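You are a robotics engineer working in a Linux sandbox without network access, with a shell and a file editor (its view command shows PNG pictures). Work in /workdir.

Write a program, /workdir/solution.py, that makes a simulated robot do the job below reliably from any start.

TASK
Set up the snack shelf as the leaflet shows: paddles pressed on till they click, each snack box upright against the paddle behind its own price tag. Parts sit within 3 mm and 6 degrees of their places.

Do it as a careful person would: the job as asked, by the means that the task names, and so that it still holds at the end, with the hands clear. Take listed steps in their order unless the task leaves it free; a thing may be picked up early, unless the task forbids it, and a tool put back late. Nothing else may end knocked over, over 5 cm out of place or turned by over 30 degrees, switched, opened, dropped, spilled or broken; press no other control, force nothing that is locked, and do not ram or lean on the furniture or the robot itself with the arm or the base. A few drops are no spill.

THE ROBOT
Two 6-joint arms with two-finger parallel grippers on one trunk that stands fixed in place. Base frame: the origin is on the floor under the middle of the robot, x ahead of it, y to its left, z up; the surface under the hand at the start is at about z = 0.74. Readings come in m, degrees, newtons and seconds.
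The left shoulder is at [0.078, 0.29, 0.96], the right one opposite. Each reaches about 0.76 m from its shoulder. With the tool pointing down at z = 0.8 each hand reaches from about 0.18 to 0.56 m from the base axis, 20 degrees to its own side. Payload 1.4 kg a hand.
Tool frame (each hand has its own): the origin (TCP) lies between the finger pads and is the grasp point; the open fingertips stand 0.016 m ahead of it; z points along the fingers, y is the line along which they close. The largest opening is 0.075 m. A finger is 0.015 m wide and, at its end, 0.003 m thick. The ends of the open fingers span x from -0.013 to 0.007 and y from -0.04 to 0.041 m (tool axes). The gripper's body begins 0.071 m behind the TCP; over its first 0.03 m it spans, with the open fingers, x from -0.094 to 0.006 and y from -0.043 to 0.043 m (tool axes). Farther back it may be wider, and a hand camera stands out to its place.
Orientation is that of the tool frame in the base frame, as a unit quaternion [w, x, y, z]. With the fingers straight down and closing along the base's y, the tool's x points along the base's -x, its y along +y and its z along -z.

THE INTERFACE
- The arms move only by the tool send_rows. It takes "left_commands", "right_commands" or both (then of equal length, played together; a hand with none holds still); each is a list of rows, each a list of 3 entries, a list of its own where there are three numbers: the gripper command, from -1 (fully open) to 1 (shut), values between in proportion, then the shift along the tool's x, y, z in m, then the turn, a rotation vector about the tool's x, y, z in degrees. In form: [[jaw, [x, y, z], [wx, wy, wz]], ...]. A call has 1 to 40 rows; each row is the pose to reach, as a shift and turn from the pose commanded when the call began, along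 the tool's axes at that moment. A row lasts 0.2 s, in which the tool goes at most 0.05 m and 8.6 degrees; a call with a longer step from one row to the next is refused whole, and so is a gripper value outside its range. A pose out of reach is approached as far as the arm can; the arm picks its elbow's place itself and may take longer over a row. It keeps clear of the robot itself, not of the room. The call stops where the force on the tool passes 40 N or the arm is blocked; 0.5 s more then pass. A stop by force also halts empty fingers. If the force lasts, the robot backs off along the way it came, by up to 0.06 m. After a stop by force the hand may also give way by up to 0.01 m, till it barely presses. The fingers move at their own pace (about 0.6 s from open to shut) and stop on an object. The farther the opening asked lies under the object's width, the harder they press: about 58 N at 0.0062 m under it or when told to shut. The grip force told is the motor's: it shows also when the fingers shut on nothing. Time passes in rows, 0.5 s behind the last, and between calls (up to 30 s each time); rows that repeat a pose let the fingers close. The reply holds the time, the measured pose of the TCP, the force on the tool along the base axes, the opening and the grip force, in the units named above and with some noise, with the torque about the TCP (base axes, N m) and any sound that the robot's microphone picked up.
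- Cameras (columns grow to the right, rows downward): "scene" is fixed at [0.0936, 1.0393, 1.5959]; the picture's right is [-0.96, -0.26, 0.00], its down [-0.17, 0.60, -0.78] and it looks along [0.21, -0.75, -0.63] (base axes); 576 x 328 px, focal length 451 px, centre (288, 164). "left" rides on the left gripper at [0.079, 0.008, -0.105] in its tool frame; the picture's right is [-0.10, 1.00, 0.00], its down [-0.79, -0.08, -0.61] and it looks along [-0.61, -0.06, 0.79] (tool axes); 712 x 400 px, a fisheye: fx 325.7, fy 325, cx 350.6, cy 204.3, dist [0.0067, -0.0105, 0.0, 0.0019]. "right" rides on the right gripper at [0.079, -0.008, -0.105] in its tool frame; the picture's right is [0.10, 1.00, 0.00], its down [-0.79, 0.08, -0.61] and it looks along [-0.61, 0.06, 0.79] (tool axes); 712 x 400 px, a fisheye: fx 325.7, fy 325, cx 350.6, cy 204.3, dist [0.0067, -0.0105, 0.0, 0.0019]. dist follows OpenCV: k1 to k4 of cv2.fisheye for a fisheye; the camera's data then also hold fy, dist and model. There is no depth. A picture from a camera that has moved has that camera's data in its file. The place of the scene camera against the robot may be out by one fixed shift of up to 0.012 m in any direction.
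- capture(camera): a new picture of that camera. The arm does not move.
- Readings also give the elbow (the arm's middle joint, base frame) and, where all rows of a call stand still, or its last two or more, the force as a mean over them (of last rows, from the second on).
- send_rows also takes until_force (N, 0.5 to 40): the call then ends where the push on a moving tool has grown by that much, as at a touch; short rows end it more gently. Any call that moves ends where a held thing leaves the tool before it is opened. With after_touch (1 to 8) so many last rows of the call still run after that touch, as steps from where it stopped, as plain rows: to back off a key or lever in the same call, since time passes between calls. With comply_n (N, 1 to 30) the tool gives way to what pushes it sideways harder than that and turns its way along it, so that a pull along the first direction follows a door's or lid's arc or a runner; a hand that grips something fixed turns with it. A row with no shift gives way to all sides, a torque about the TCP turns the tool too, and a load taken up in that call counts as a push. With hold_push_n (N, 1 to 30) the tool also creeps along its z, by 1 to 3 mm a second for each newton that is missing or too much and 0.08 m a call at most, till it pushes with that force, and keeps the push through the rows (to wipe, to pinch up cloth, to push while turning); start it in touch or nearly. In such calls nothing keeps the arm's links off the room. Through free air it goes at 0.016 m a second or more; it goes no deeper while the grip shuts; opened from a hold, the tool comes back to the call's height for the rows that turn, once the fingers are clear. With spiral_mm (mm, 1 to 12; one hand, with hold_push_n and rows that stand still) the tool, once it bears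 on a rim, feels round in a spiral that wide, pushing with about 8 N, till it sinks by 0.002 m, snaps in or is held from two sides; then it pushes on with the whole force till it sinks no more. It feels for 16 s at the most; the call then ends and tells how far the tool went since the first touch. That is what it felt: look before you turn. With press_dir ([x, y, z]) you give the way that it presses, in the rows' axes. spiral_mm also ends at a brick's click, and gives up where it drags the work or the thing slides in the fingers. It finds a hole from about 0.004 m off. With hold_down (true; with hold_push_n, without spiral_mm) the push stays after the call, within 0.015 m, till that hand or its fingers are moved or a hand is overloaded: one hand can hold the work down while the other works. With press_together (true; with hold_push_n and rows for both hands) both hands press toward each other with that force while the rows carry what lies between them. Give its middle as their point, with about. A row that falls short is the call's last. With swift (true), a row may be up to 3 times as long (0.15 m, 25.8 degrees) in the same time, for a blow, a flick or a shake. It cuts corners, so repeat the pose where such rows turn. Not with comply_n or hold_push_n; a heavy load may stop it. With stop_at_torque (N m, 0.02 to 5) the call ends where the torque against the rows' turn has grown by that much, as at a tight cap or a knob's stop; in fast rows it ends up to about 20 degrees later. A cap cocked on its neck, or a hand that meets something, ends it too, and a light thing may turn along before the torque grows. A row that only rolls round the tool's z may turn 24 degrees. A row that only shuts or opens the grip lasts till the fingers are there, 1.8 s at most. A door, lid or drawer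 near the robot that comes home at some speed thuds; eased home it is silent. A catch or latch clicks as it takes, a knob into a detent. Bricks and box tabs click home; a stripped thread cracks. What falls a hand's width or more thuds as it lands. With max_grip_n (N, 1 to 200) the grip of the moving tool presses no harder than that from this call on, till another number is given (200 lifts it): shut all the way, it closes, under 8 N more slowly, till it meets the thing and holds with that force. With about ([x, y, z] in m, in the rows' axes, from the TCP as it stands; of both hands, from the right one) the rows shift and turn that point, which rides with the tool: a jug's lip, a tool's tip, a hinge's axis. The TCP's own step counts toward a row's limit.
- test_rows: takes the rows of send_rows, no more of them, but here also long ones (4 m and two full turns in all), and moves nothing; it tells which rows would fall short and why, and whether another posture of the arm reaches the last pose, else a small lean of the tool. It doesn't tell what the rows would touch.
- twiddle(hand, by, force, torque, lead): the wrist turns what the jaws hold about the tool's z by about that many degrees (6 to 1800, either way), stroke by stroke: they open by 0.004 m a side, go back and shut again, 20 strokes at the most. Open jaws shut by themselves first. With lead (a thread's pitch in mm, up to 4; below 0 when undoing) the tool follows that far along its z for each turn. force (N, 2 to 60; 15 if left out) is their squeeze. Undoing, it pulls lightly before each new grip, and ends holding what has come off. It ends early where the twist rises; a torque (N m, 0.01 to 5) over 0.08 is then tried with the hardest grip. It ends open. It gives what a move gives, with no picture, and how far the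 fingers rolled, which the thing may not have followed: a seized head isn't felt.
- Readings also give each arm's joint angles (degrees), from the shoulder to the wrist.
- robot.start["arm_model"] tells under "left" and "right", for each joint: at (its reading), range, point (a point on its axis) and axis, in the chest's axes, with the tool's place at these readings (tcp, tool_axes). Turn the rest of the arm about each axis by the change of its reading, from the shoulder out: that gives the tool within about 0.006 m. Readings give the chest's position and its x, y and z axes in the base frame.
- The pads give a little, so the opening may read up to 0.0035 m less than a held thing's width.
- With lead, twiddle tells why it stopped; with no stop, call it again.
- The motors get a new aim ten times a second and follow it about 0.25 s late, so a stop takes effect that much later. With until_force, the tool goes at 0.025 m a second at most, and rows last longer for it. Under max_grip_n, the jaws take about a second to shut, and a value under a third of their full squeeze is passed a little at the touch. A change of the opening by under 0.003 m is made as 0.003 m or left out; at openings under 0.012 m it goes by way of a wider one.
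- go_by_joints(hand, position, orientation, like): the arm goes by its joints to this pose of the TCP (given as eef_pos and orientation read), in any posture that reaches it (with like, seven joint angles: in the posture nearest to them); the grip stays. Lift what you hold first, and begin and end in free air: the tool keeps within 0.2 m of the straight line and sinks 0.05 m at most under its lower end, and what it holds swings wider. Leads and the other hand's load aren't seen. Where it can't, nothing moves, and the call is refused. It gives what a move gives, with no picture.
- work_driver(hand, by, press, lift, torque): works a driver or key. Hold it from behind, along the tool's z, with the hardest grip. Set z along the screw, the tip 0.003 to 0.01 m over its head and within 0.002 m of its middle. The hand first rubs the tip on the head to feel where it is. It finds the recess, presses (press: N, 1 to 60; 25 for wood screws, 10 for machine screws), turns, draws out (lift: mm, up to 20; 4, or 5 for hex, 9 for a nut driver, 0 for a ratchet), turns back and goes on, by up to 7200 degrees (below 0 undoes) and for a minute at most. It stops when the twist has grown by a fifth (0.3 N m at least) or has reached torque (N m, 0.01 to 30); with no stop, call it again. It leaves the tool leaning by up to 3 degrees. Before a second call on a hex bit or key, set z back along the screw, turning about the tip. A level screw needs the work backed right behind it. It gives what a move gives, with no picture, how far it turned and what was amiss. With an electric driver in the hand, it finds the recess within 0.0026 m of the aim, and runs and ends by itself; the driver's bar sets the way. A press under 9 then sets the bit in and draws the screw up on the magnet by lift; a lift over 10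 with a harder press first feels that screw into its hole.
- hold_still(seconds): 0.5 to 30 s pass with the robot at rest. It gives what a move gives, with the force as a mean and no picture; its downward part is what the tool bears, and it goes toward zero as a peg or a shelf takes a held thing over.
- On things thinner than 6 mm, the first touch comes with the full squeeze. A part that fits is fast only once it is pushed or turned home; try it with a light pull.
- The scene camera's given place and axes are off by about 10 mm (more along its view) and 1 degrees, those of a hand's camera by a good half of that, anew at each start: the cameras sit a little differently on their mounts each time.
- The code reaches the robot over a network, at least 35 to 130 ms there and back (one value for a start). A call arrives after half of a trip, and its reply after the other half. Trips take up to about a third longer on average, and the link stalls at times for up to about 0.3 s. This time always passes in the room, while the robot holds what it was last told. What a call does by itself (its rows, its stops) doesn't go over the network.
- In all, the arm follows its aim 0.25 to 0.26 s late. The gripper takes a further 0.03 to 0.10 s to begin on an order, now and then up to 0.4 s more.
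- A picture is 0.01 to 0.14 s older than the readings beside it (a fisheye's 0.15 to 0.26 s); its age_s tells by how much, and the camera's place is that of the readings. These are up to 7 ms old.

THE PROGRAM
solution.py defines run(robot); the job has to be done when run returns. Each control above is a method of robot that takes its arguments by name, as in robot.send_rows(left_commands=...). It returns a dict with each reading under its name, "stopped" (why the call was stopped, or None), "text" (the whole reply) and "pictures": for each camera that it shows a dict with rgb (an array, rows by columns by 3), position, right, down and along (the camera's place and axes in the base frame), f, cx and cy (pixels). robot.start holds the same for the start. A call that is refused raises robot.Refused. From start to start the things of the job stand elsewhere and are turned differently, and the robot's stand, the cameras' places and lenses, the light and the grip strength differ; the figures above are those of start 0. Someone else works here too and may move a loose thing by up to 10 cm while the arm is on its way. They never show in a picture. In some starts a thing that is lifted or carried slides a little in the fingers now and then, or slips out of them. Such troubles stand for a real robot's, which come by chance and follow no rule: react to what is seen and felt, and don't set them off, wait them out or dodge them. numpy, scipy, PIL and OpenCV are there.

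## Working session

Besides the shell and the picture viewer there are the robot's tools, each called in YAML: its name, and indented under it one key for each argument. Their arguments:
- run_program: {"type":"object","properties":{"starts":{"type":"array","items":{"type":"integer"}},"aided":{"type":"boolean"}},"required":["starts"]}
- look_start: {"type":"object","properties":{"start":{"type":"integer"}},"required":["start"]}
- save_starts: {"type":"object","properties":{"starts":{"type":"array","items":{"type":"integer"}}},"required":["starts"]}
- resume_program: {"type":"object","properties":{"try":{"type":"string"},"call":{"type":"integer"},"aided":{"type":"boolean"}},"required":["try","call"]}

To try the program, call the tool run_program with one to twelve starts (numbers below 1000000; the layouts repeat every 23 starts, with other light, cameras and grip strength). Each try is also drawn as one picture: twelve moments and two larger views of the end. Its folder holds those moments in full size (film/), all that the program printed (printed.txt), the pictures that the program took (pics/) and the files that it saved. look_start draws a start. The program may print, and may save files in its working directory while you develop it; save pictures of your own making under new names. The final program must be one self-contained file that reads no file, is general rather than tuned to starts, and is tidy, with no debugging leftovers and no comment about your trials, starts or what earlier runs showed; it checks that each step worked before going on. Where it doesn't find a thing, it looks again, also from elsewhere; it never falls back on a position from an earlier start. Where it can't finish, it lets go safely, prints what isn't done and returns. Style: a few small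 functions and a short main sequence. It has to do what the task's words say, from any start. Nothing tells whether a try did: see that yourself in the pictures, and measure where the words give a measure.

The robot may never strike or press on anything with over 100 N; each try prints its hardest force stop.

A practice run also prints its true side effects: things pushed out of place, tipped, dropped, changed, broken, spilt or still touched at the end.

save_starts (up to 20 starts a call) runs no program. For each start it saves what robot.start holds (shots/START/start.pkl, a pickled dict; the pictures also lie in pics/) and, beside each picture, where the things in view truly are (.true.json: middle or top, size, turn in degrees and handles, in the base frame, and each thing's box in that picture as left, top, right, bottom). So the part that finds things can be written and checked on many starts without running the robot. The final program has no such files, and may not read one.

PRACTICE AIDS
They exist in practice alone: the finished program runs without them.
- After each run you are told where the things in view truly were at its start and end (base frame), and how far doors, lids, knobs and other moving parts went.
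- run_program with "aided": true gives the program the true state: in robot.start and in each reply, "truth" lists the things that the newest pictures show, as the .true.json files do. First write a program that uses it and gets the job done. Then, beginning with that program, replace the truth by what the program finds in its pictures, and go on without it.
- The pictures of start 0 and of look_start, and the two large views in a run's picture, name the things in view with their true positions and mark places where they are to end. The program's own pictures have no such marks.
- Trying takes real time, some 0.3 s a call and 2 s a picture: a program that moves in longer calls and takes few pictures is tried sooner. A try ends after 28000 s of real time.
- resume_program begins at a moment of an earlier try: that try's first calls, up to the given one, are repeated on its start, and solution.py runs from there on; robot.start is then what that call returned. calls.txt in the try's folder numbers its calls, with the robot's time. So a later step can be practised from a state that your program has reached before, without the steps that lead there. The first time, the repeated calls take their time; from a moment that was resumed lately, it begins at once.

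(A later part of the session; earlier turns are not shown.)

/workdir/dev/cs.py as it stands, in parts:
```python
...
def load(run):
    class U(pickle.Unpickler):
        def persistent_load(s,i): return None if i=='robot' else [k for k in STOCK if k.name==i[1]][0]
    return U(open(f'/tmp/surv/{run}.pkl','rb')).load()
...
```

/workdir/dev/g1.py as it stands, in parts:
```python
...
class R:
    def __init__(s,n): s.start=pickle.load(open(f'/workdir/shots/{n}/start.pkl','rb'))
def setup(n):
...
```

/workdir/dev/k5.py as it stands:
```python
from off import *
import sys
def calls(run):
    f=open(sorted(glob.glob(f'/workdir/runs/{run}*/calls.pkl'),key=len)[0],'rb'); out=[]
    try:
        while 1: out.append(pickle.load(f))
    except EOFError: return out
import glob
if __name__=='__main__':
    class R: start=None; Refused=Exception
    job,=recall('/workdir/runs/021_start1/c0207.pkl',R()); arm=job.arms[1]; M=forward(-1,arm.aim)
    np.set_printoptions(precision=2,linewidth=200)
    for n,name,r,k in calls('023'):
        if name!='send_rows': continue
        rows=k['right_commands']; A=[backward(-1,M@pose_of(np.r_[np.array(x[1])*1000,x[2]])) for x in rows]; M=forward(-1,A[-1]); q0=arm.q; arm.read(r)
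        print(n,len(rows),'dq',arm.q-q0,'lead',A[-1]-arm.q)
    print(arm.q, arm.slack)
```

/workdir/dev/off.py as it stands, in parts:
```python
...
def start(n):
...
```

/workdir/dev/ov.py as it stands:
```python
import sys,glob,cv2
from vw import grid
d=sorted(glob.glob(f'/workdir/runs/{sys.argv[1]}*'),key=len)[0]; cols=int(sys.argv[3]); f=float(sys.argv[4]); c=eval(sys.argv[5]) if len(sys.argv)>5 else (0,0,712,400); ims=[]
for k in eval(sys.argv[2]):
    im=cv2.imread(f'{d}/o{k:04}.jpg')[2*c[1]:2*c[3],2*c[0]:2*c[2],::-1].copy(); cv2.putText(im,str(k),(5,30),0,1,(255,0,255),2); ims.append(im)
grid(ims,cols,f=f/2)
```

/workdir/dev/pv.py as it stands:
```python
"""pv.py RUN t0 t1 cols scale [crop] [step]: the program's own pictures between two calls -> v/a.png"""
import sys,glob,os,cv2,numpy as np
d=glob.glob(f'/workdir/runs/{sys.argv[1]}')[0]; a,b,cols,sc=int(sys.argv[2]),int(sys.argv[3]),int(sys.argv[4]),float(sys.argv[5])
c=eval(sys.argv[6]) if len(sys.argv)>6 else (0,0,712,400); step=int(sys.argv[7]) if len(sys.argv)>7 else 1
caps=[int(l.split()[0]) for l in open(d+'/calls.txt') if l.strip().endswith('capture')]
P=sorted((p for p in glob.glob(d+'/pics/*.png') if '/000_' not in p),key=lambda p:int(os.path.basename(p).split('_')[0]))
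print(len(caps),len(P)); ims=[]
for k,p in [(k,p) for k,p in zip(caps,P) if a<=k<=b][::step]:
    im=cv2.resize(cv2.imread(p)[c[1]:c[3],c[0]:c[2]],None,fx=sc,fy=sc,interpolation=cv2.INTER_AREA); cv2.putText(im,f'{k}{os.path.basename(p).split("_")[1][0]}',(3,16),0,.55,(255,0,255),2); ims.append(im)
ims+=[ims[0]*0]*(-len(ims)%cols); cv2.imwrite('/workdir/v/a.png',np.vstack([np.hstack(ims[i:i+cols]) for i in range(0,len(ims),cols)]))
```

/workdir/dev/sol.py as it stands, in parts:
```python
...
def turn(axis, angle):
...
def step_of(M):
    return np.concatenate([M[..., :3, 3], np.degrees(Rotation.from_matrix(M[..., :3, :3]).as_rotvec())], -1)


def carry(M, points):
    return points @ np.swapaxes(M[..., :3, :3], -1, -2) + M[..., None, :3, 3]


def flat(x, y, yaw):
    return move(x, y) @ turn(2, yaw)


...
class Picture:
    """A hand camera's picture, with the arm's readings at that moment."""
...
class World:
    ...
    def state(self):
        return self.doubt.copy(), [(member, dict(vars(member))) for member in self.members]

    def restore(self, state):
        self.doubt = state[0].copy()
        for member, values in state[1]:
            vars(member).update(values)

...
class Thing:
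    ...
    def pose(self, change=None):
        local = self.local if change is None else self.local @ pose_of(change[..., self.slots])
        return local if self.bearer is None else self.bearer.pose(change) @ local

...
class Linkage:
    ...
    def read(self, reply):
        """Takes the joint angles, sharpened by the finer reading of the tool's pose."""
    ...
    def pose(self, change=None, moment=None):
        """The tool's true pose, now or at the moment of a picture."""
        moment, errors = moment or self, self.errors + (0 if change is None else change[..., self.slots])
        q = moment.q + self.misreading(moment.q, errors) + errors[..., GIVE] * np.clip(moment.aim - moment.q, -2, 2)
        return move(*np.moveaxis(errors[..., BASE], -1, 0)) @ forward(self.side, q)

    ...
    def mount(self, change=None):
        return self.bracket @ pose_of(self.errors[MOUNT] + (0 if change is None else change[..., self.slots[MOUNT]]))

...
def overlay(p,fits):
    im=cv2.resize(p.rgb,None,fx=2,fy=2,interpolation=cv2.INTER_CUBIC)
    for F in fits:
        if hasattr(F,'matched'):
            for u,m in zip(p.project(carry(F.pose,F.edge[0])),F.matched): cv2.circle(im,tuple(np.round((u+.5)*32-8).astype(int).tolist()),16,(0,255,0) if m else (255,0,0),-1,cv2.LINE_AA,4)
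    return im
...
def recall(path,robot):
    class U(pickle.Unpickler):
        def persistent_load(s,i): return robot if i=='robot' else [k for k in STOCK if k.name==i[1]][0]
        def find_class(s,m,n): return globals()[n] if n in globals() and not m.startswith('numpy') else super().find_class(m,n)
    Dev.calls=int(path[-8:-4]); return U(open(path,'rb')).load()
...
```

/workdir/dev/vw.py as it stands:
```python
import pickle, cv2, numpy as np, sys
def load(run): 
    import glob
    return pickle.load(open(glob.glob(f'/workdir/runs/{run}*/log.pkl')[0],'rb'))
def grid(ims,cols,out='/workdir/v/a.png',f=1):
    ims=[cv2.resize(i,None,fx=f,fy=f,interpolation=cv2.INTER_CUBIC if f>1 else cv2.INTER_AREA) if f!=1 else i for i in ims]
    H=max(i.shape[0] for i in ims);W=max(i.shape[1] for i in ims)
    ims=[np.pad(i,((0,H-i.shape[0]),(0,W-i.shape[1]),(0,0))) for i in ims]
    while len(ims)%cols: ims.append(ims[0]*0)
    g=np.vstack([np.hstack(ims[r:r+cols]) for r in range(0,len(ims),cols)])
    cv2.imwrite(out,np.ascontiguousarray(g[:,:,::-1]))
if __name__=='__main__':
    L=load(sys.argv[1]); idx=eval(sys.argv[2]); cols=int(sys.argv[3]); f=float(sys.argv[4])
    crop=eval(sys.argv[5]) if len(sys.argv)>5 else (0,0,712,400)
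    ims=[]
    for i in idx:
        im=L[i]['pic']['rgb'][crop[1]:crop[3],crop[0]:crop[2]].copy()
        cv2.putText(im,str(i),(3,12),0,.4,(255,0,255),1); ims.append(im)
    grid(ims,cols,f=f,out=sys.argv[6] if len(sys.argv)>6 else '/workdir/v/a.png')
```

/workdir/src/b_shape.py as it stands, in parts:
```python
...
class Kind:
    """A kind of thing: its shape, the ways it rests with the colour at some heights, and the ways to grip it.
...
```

View /workdir/v/a.png

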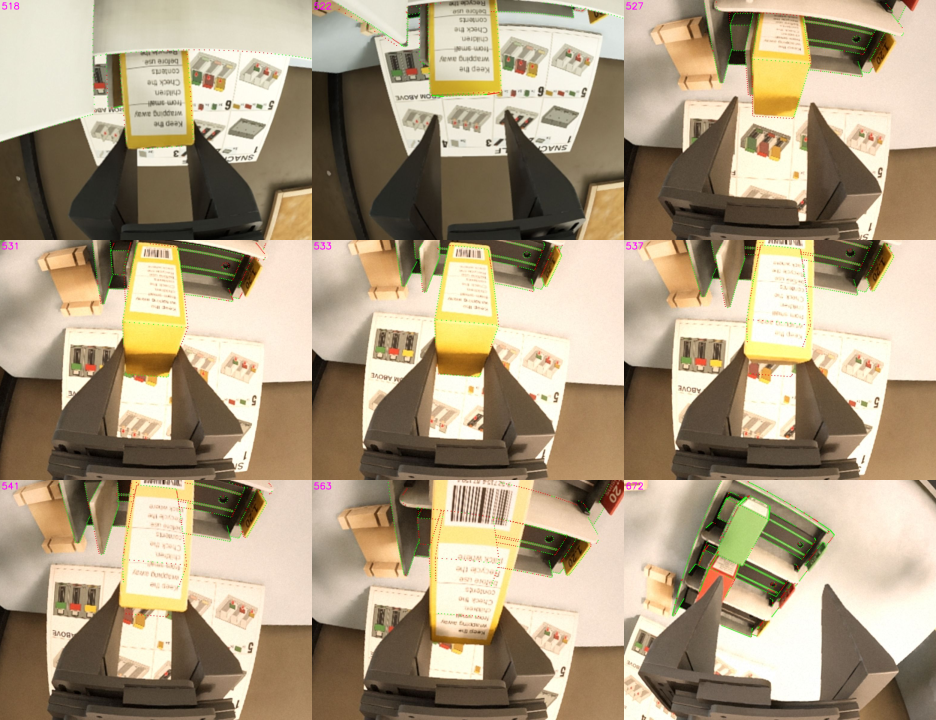

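```bash
cd /workdir; grep -E "^\[(30[9]|3[1-9][0-9]|4[0-4][0-9])\]" runs/040_start74/log.txt | grep -E "PLAN|grip|released|true (divider|shelf)|seen|MISS|sunk|above|WIDE" | sed 's/  */ /g; s/true //; s/^\[\([0-9]*\)\]/\1/' | cut -c1-100 | awk '{printf "%s; ", $0} /released|seen/{print ""}' | cut -c1-900; grep PLAN runs/040_start74/log.txt | tail -11 | cut -c1-80
```

```text
309 shelf [ 2 -7 1 -1 0]; 309 PLAN divider 0.3 right 3 to [460.9 -82.7 11.1]; 311 divider [ 0 -8 0 -1 0]; 313 divider [ 0 -8 0 -1 0]; 315 grip [ 2. -0.5 2. 0.1 0.1 0. ] 2.1 51.9; 317 divider [-1 -8 -1 -1 -1] slip 2.6; 317 PLAN divider 0.2 right False to [461.1 -82.4 11.2]; 319 shelf [ 2 -8 1 -1 0]; 319 divider [ 3 -7 -2 -1 0] slip 2.7; 320 above [ 1.6 2.9 -0.8 0.2 -0. -0.1]; 322 shelf [ 2 -8 1 -1 0]; 322 divider [ 2 -8 -2 -1 1] slip 2.7; 323 sunk 0 [-0.8 -2.3 35.2 3. 0.3 0.4] 5.67; 325 sunk 1 [ 2.5 -1.1 30.2 2.7 -0.6 0.8] 1.09; 326 sunk 0 [ 2.4 2.6 25.8 2.6 -0.6 0. ] 8.74; 328 sunk 1 [ 0.5 2.7 14. 2.9 -0.2 0.3] -3.49; 329 sunk 0 [1.2 1.4 3.9 1.3 0.4 0.1] 5.88; 330 shelf [ 2 -8 1 -1 0]; 330 divider [ 2 -8 -2 -1 0] slip 2.8; 330 seen [0.3 2.1 3.8 1.2 0.5 0. ] [0.3 2.2 5.7]; 
334 divider [ 3 -9 1 -1 0]; 334 released [ 0.4 0. -0. 0. -0.1 0.1]; 
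334 PLAN divider 0.0 right 3 to [372.5 -95.5 11.5]; 336 divider [-1 -9 0 -1 0]; 338 divider [-1 -9 0 -1 0]; 340 divider [-1 -9 0 -1 0]; 342 grip [ 0.6 0. 1. -0.2 0.2 -0.3] 2.1 51.8; 344 divider [-1 -9 0 -2 0] slip 1.1; 344 PLAN divider 0.0 right False to [372.4 -95.4 11.5]; 346 shelf [ 1 -9 1 -1 0]; 346 divider [ 3 -6 -8 -1 0] slip 1.1; 347 above [ 1.7 -4.4 0.6 -0.4 0.1 0.3]; 349 WIDE shelf 0.67 0.84 41.14 3.88 [ 0.7 -1.9 -1.8 0.2 -0.4 0.2]; 349 shelf [ 1 -11 3 -1 -1]; 349 divider [ 2 -7 -8 -2 0] slip 1.1; 350 above [ 1. 0.2 -1.9 0.2 -0.4 0.1]; 351 sunk 0 [ 1.2 -0.6 31.8 3.2 0.1 0.2] 2.56; 353 sunk 1 [ 1.6 -4.3 29.7 2. -0. 0.4] 1.59; 354 sunk 0 [ 1.4 -2.8 28.7 2. -0.1 0.3] 12.49; 356 sunk 1 [ 1.6 -1.3 28.3 2.2 -0.1 0.4] 11.86; 357 shelf [ 1 -11 3 -1 -1]; 357 divider [ 2 -8 -7 -1 -1] slip 1.2; 357 seen [ 1. -2.2 27.2 2.2 -0.4 0.4] [ 1.6 2.3 30.5]; 
360 shelf [ 1 -11 3 -1 -1]; 360 divider [ 1 -7 -7 -1 -1] slip 1.2; 362 WIDE shelf 0.67 0.77 28.0 2.26 [-0. -0.8 -0.4 0.4 -0.9 0.7]; 362 shelf [ 0 -13 3 -2 -1]; 362 divider [ 1 -8 -7 -2 -2] slip 1.2; 363 above [ 2.7 -5.4 3.2 -0.5 -0.2 -0.4]; 364 above [ 1. 2.4 -1.4 -0.1 -0.4 -0.3]; 365 above [-0.6 -4.6 3.9 -0.6 0.2 0.1]; 366 sunk 0 [ 1.3 -7.8 40.5 2.5 0.9 0.6] 11.58; 368 sunk 1 [-2.3 0.4 35. 1.9 0.5 0.9] 7.0; 369 shelf [ 0 -12 3 -1 -1]; 369 divider [ 2 -10 -6 -2 1] slip 1.2; 369 seen [-4.1 -0.3 34.2 2.3 -0. 1.4] [ 6.2 0.4 37.7]; 
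372 WIDE shelf 0.74 0.88 33.57 3.62 [ 0.6 -1.4 -1.8 0.2 -0.4 0.2]; 372 shelf [ 1 -14 4 -1 -1]; 372 divider [ 1 -10 -7 -2 1] slip 1.2; 374 WIDE shelf 0.72 0.88 33.0 3.14 [ 0.6 -1.3 -1.5 0.1 -0.2 0.1]; 374 shelf [ 1 -14 6 -1 -1]; 374 divider [ 1 -10 -5 -1 1] slip 1.2; 375 above [ 0.1 2.4 -1.4 0.4 -0.1 0.1]; 376 above [-3.2 0.1 -0.2 -0.1 0.2 0.1]; 377 above [ 1.1 1.1 -2.5 0.1 -0.1 0.1]; 378 sunk 0 [ 0.4 -4.7 33.2 2.9 0.2 -0.1] 3.68; 380 sunk 1 [ 0.8 -5.8 32.4 2.4 -0.2 0.4] 3.64; 381 WIDE shelf 0.74 0.88 30.8 2.69 [ 0.6 -1.3 -1.3 0.2 -0.2 0.1]; 381 shelf [ 2 -15 6 -1 -1]; 381 divider [ 2 -11 -4 -2 1] slip 1.2; 381 seen [ 0.4 -5.2 31.8 2.4 -0.2 0.3] [ 0.9 5.3 35.4]; 
384 WIDE shelf 0.77 0.9 29.3 3.05 [ 0.5 -1. -1.5 0.1 -0.4 0.2]; 384 shelf [ 2 -15 7 -1 -1]; 384 divider [ 2 -12 -4 -1 1] slip 1.2; 386 WIDE shelf 0.69 0.81 29.84 1.93 [ 0.6 -0.1 -0.5 -0.4 -0.7 0.6]; 386 shelf [ 2 -14 7 -2 -2]; 386 divider [ 2 -11 -3 -2 1] slip 1.2; 387 above [-0.2 -5.6 3.1 -0.6 0.3 0.3]; 388 above [-0. -5.7 3.2 -0.8 0.3 -0. ]; 389 above [ 0.6 -5.8 3.2 -0.8 0.1 -0.1]; 390 WIDE shelf 0.7 0.81 25.65 1.74 [ 0.1 -0.8 -0.7 0.2 -0.5 0.4]; 390 shelf [ 2 -15 7 -2 -2]; 390 divider [ 3 -12 -4 -2 1] slip 1.2; 390 seen [-0.6 0.7 44.4 2.2 0.1 0.3] [ 1. 0.7 47.6]; 
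391 PLAN divider 7.5 right False to [371.8 -89.5 6.2]; 393 WIDE shelf 0.78 0.91 31.09 3.25 [ 0.5 -1.3 -1.6 0.4 -0.2 0.1]; 393 shelf [ 3 -16 8 -2 -1]; 393 divider [ 3 -11 -4 -1 1] slip 1.2; 394 above [-3.1 7. -4. 0.8 0.3 -0.1]; 395 above [-0.4 3.1 -2.9 0.5 0.1 -0.2]; 397 WIDE shelf 0.68 0.84 41.55 2.47 [ 0.5 -1.1 -1.1 0.2 -0.2 0.1]; 397 shelf [ 3 -16 8 -1 -1]; 397 divider [ 3 -11 -4 -1 1] slip 1.2; 398 above [ 0.4 1.3 -0.6 0.3 -0.2 0. ]; 399 sunk 0 [ 0.5 3.3 27.5 3.5 0. 0.1] -1.26; 400 sunk 0 [ 0.7 3.5 16.9 3.5 0.1 0.2] 0.02; 401 sunk 0 [ 0.4 5.4 12. 0.1 0.1 -0.2] 12.13; 403 sunk 1 [ 0.5 3.8 12. 0.1 -0. -0.1] 12.13; 404 shelf [ 3 -14 7 -1 -1]; 404 divider [ 4 -10 -3 -2 -1] slip 1.2; 404 seen [ 0.7 2. 9.2 0.1 -0.3 0.2] [1. 2. 9.4]; 
407 WIDE shelf 0.76 0.89 32.27 2.91 [ 0.6 -1.1 -1.5 0.1 -0.3 0.1]; 407 shelf [ 3 -15 8 -1 -1]; 407 divider [ 4 -10 -4 -2 1] slip 1.2; 409 shelf [ 3 -14 7 -1 -1]; 409 divider [ 4 -10 -4 -1 0] slip 1.2; 410 sunk 0 [ 0.7 3.5 28.9 2.8 0.1 0.3] -0.47; 411 sunk 0 [ 1.1 3.3 16.6 2.7 0.1 0.2] -0.58; 412 sunk 0 [ 0.6 4.3 11.1 0.2 0.4 0.2] 11.37; 414 sunk 1 [ 0.4 5.1 11.2 0.3 0.5 0.2] 11.68; 415 WIDE shelf 0.45 0.73 62.45 1.72 [-0.4 3. 0.2 -0.3 -0.5 0.8]; 415 shelf [ 2 -11 7 -2 -2]; 415 divider [ 3 -7 -4 -1 -1] slip 1.3; 415 seen [ 1.3 1.7 8.9 0.6 0.9 -0.4] [1.8 1.7 9.8]; 
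418 WIDE shelf 0.77 0.9 32.61 2.84 [ 0.5 -1.2 -1.4 0.4 -0.2 0.1]; 418 shelf [ 3 -12 7 -1 -1]; 418 divider [ 3 -8 -5 -1 0] slip 1.3; 420 WIDE shelf 0.75 0.88 30.0 2.19 [ 0.3 -0.8 -0.8 0.2 -0.1 0.1]; 420 shelf [ 3 -13 8 -1 -1]; 420 divider [ 4 -8 -4 -1 0] slip 1.3; 421 above [ 2.5 0.5 -1.4 0.3 -0.2 0.1]; 422 above [-0.2 0.6 -0.6 0.1 0.5 0.1]; 423 sunk 0 [ 0.2 -4.8 32.2 2.6 0.2 0.2] 3.2; 425 sunk 1 [-0.2 -6.5 31.8 2.4 -0. 0.8] 3.11; 426 WIDE shelf 0.72 0.87 33.41 1.91 [ 0.4 -0.9 -0.8 0.2 -0. 0.1]; 426 shelf [ 4 -13 8 -1 -1]; 426 divider [ 4 -9 -3 -2 0] slip 1.3; 426 seen [-1.1 -6.1 31.2 2.2 -0.1 0.8] [ 2.2 6.2 34.5]; 
429 WIDE shelf 0.76 0.9 35.0 2.29 [ 0.4 -0.8 -1.1 0.1 -0.2 0.1]; 429 shelf [ 4 -14 8 -1 -1]; 429 divider [ 4 -9 -3 -1 1] slip 1.3; 431 shelf [ 4 -13 8 -1 -1]; 431 divider [ 4 -9 -3 -2 0] slip 1.3; 432 above [ 3. -5. 3.2 -0.5 -0.3 -0.1]; 433 above [ 0.5 -5.2 0.2 -0.7 -0. -0.1]; 434 above [-0.3 -5. 3.2 -0.7 0. 0. ]; 435 sunk 0 [ 1. 2.3 23.8 1.8 0. 0.6] -4.1; 436 sunk 0 [ 1.3 2.4 14.4 1.6 0.2 0.5] -1.2; 437 sunk 0 [ 1.1 1.5 11.7 -0.6 0.9 0.6] 12.54; 439 sunk 1 [ 0.3 3.4 11.2 -0.3 1.1 0.5] 11.64; 440 shelf [ 4 -13 7 -1 -1]; 440 divider [ 4 -8 -4 -2 0] slip 1.4; 440 seen [ 0.5 3. 9.4 -0.1 0.9 0.5] [1.2 3. 9.6]; 
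441 PLAN divider 15.0 right False to [370.2 -91.4 6.3]; 443 WIDE shelf 0.75 0.88 30.2 2.52 [ 0.5 -1. -1.3 0.1 -0.2 0.1]; 443 shelf [ 4 -14 7 -1 -1]; 443 divider [ 3 -9 -4 -2 1] slip 1.4; 445 shelf [ 4 -13 7 -1 -1]; 445 divider [ 3 -9 -4 -2 1] slip 1.4; 446 above [-2.4 3.9 1. 0.7 0.5 0. ]; 447 above [ 0.1 3.2 -2.3 0. -0.4 -0.1]; 448 above [ 0.3 0.8 0.6 0.1 -0. -0.1]; 449 sunk 0 [ 0.6 3.1 26.9 3.7 -0.3 0.1] -1.73; 
[344] PLAN divider 0.0 right False to [372.4 -95.4  11.5]
[391] PLAN divider 7.5 right False to [371.8 -89.5   6.2]
[441] PLAN divider 15.0 right False to [370.2 -91.4   6.3]
[493] PLAN divider 22.5 right False to [372.  -94.7   7.4]
[542] PLAN divider 30.0 right False to [371.2 -93.8   8.9]
[595] PLAN divider 37.5 right False to [371.1 -92.8   8.6]
[645] PLAN divider 45.0 right False to [371.4 -94.8   8.8]
[693] PLAN divider 52.5 right False to [371.6 -93.8   9.4]
[742] PLAN divider 60.0 right False to [371.9 -93.    9.6]
[793] PLAN divider 67.5 right False to [372.2 -92.7   9.8]
[849] PLAN divider 75.0 right False to [372.3 -92.6   9.8]
```

```bash
cd /workdir; grep -E "^\[(344|346|349|372|374|384)\]" runs/040_start74/log.txt | grep -E "fit|WIDE" | sed 's/  */ /g' | cut -c1-100 | tr '\n' ';';  dev/py ov.py 040_start74 "[344,346,349,384]" 2 0.9 "(60,0,660,400)"
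```

```text
[344] fit shelf 0.80 n259 s1.1;[344] fit paddle 0.87 n65 s0.9;[344] fit paddle 0.78 n62 s0.5;[344] fit divider 0.90 n37 s0.4;[344] fit divider 0.98 n60 s0.3;[346] fit track 0.97 n262 s1.0;[346] fit track 0.91 n259 s1.0;[346] fit track 0.98 n205 s0.3;[346] fit divider 0.73 n91 s0.9;[346] fit shelf 0.76 n243 s3.4;[346] fit divider 0.93 n59 s0.8;[349] fit track 0.93 n263 s1.7;[349] fit track 0.90 n265 s1.5;[349] fit track 0.97 n215 s1.1;[349] fit divider 0.97 n103 s0.6;[349] WIDE shelf 0.67 0.84 41.14 3.88 [ 0.7 -1.9 -1.8 0.2 -0.4 0.2];[349] fit shelf 0.84 n242 s3.9;[349] fit divider 0.92 n59 s0.3;[372] fit track 0.96 n259 s2.6;[372] fit track 0.96 n259 s1.6;[372] fit track 0.97 n207 s1.9;[372] fit divider 0.86 n92 s0.4;[372] WIDE shelf 0.74 0.88 33.57 3.62 [ 0.6 -1.4 -1.8 0.2 -0.4 0.2];[372] fit shelf 0.88 n238 s3.6;[372] fit divider 0.88 n59 s0.1;[374] fit track 0.87 n271 s1.9;[374] fit track 0.95 n275 s2.2;[374] fit track 0.96 n221 s2.4;[374] fit divider 0.98 n103 s0.5;[374] WIDE shelf 0.72 0.88 33.0 3.14 [ 0.6 -1.3 -1.5 0.1 -0.2 0.1];[374] fit shelf 0.87 n236 s3.1;[374] fit divider 0.81 n59 s0.1;[384] fit track 0.89 n257 s2.5;[384] fit track 0.95 n258 s2.9;[384] fit track 0.98 n207 s2.3;[384] fit divider 0.83 n89 s0.8;[384] WIDE shelf 0.77 0.9 29.3 3.05 [ 0.5 -1. -1.5 0.1 -0.4 0.2];[384] fit shelf 0.90 n243 s3.0;[384] fit divider 0.93 n59 s0.1;
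```

View /workdir/v/a.png

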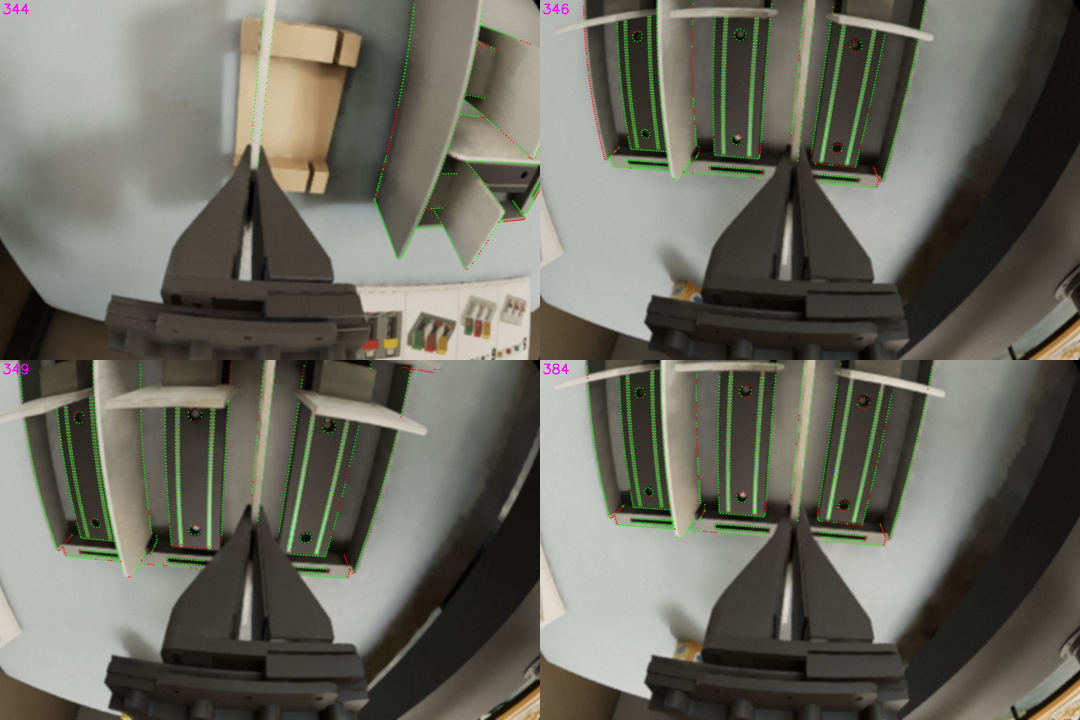

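```bash
cd /workdir
cat > dev/t9.py <<'E'
from k5 import *
import os
def shot_of(run,call):
    d='/workdir/runs/'+run; caps=[int(l.split()[0]) for l in open(d+'/calls.txt') if l.strip().endswith('capture')]
    P=sorted((p for p in glob.glob(d+'/pics/*.png') if '/000_' not in p),key=lambda p:int(os.path.basename(p).split('_')[0])); p=P[caps.index(call)]
    cam=os.path.basename(p).split('_')[1][:-4]
    return {**pickle.load(open(d+'/start.pkl','rb'))['pictures'][cam],'rgb':cv2.imread(p)[:,:,::-1].copy()}
class R: start=None; Refused=Exception
E
cat > /tmp/t.py <<'E'
from t9 import *
job,=recall('/workdir/runs/040_start80/c0531.pkl',R()); arm=job.arms[1]; w=job.world; t=arm.held; ims=[]
for call in 533,537,541,551,558,563:
    p=Picture(arm,shot_of('040_start80',call),True); out=[]; best=None
    for a in range(-75,76,15):
        st=w.state(); t.put(arm,turn(1,a)@t.local,SLIP*4+.2); F=w.fit(p,t,2)
        s=step_of(arm.mount()@F.pose@inv(st[1][w.members.index(t)][1]['local'])); out.append(f'{a}:{F.support:.2f}/{F.amount:.0f}({s[4]:.0f})')
        if best is None or (F.support-.4)*F.amount>(best.support-.4)*best.amount: best=F
        w.restore(st)
    print(call,*out); ims.append(overlay(p,[best])[::3,200:1240:3])
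cv2.imwrite('/workdir/v/a.png',np.vstack([np.hstack(ims[:3]),np.hstack(ims[3:])])[:,:,::-1])
E
dev/py /tmp/t.py
```

```text
533 -75:0.43/54(-73) -60:0.45/42(-60) -45:0.65/48(-43) -30:0.57/95(-15) -15:0.89/113(-2) 0:0.87/115(-2) 15:0.90/116(-1) 30:0.63/101(6) 45:0.53/99(8) 60:0.31/61(56) 75:0.36/67(79)
537 -75:0.44/41(-75) -60:0.35/43(-58) -45:0.43/46(-45) -30:0.51/104(-9) -15:0.44/104(-9) 0:0.50/96(8) 15:0.82/88(22) 30:0.78/85(22) 45:0.69/79(29) 60:0.74/78(35) 75:0.42/62(60)
541 -75:0.69/36(-80) -60:0.38/53(-45) -45:0.46/72(-38) -30:0.54/102(-13) -15:0.52/103(-13) 0:0.49/91(15) 15:0.82/68(31) 30:0.87/68(32) 45:0.82/68(37) 60:0.75/68(39) 75:0.34/64(54)
551 -75:0.59/46(-71) -60:0.47/49(-57) -45:0.50/88(-20) -30:0.40/104(-10) -15:0.51/95(-18) 0:0.48/112(-5) 15:0.38/84(24) 30:0.87/68(39) 45:0.76/68(42) 60:0.78/68(46) 75:0.72/64(51)
558 -75:0.65/60(-69) -60:0.62/47(-57) -45:0.46/90(-21) -30:0.42/89(-23) -15:0.46/88(-21) 0:0.43/92(-17) 15:0.42/66(30) 30:0.73/66(47) 45:0.95/62(51) 60:0.97/62(51) 75:0.56/63(56)
563 -75:0.64/62(-76) -60:0.66/47(-57) -45:0.62/65(-44) -30:0.69/61(-40) -15:0.49/112(-4) 0:0.48/110(-8) 15:0.44/101(1) 30:0.39/66(46) 45:0.89/61(64) 60:0.92/60(64) 75:0.85/60(67)
```

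View /workdir/v/a.png

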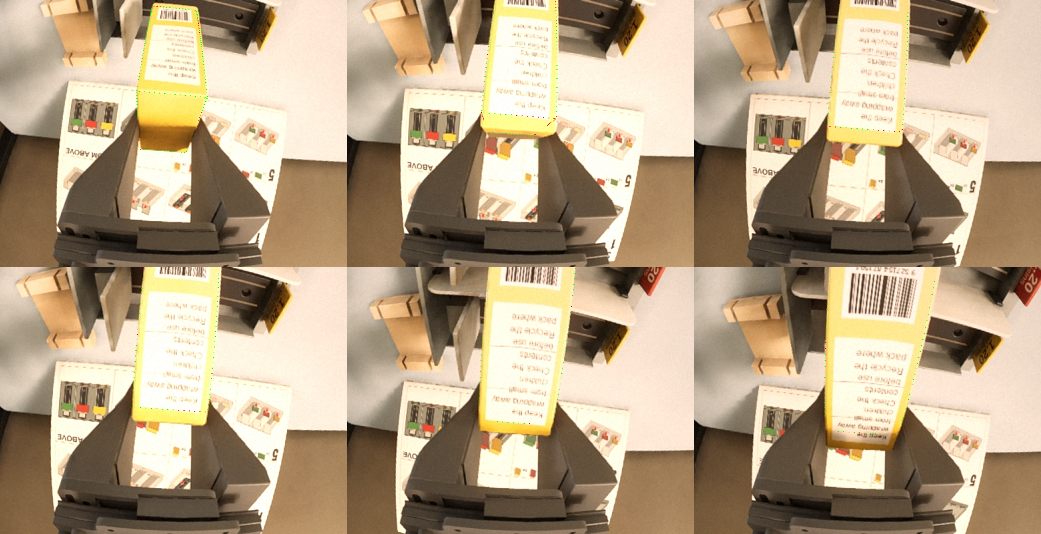

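```bash
cd /workdir; cat > /tmp/t.py <<'E'
from t9 import *
C=calls('040_start80')
for k in range(529,538):
    n,name,r,a=C[k-1]
    T=r.get('truth') or []
    s=[t for t in T if 'snack shelf' in t['name'] and 'centre' in t]; b=[t for t in T if 'yellow' in t['name'] and 'box' in t['name']]
    if b:
        S=flat(462,-104,173.4); print(k,name,carry(inv(S),np.array([b[0]['centre']])*1000-[0,0,740])[0],b[0]['tilt'],b[0]['yaw'],np.array(r.get('right_eef_pos',[0]))*1000, len(a.get('right_commands',[])))
E
dev/py /tmp/t.py
```

```text
529 send_rows [-85.4  33.4  74. ] 0 -7.0 [ 543.7 -137.2  869.3] 3
530 send_rows [-82.5  34.7 125. ] 1 -7.0 [ 541.8 -137.4  924. ] 27
531 capture [-82.5  34.7 125. ] 1 -7.0 [0] 0
532 send_rows [-89.8  10.7 141. ] 4 -6.0 [ 550.2 -109.5  937.4] 6
533 capture [-89.8  10.7 141. ] 4 -6.0 [0] 0
534 send_rows [-82.5   8.6 136. ] 5 -6.0 [ 548.6 -109.8  934.6] 22
535 send_rows [-84.3  15.4 118. ] 7 -7.0 [ 551.2 -119.   914.8] 17
536 send_rows [-90.2  13.7 107. ] 22 -9.0 [ 566.5 -121.4  899.2] 15
537 capture [-90.2  13.7 107. ] 22 -9.0 [0] 0
```

```bash
cd /workdir; for d in runs/03[456]_* runs/040_start80; do python3 - $d <<'E'
import sys,re,collections
L=open(sys.argv[1]+'/log.txt').read().split('\n'); ins=[l.split(']')[0]+']' for l in L if 'INSPECT' in l][-2:]
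o=collections.defaultdict(list)
for l in L:
    if any(l.startswith(i) for i in ins) and re.search(r'fit \w+ box',l): w=l.split(); o[w[2][0]].append(w[4][2:]+w[5])
if o: print(sys.argv[1][5:].replace('start',''),*[k+':'+'/'.join(v) for k,v in o.items()],end=' | ')
E
done; dev/py ov.py 040_start80 "[610,674]" 2 0.9 "(60,0,660,400)"
```

```text
034_43 y:99n95/90n62 r:85n105/76n72 g:79n79/69n83 | 034_44 y:75n66/68n93 r:68n95/65n81 g:79n98/57n69 | 034_45 y:94n88/93n56 r:88n108/98n69 g:71n75/82n94 | 034_55 y:56n28/00n0 r:79n94/93n46 g:69n50/71n55 | 034_57 y:93n55/87n76 r:66n82/93n51 g:92n23/00n0 | 034_64 y:89n77/95n54 r:76n95/74n78 g:86n71/68n102 | 035_32 y:75n40/92n92 r:90n87/89n46 g:86n52/94n46 | 035_34 y:00n0/98n50 r:91n42/86n83 g:72n84/00n0 | 035_41 r:00n43 | 035_44 y:94n93/92n58 r:84n75/70n80 g:91n93/98n28 | 035_45 y:94n94/96n66 r:89n78/86n74 g:84n83/96n34 | 035_58 y:80n106/88n90 r:75n72/92n34 g:93n30/00n21 | 035_64 y:83n96/95n82 r:83n91/80n81 g:82n74/65n23 | 036_46 r:91n64 | 036_47 y:93n92/97n72 r:79n79/82n87 g:86n82/97n25 | 036_49 y:90n28/92n78 r:88n85/82n79 g:90n74/93n103 | 036_51 y:00n0/93n51 r:96n33/80n95 g:80n87/00n0 | 036_52 y:92n94/93n58 r:78n74/87n79 g:89n80/60n11 | 036_53 y:92n79/99n61 r:97n64/91n74 g:90n88/95n43 | 036_61 y:80n95/96n71 r:84n76/85n88 g:86n81/78n21 | 040_80 y:00n0/81n45 r:89n38/83n84 g:85n84/00n0 | 
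```

View /workdir/v/a.png

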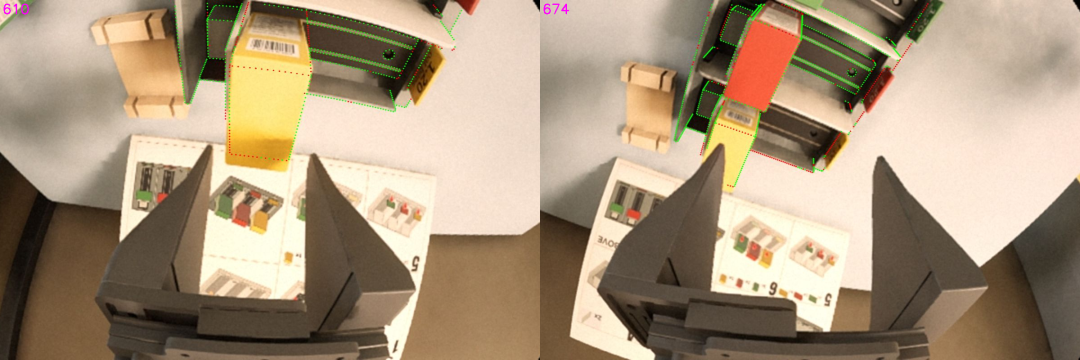

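```bash
cd /workdir; ls; wc -l src/*
```

```text
dev
keep
lg
pics
rs
runs
shots
sm
solution.py
src
start0
tab.py
v
      0 src/__pycache__
    127 src/a_geo.py
    170 src/b_shape.py
    194 src/c_see.py
    210 src/d_world.py
    140 src/e_find.py
    221 src/f_arm.py
    142 src/g_plan.py
    391 src/h_job.py
     16 src/i_run.py
   1611 total
```

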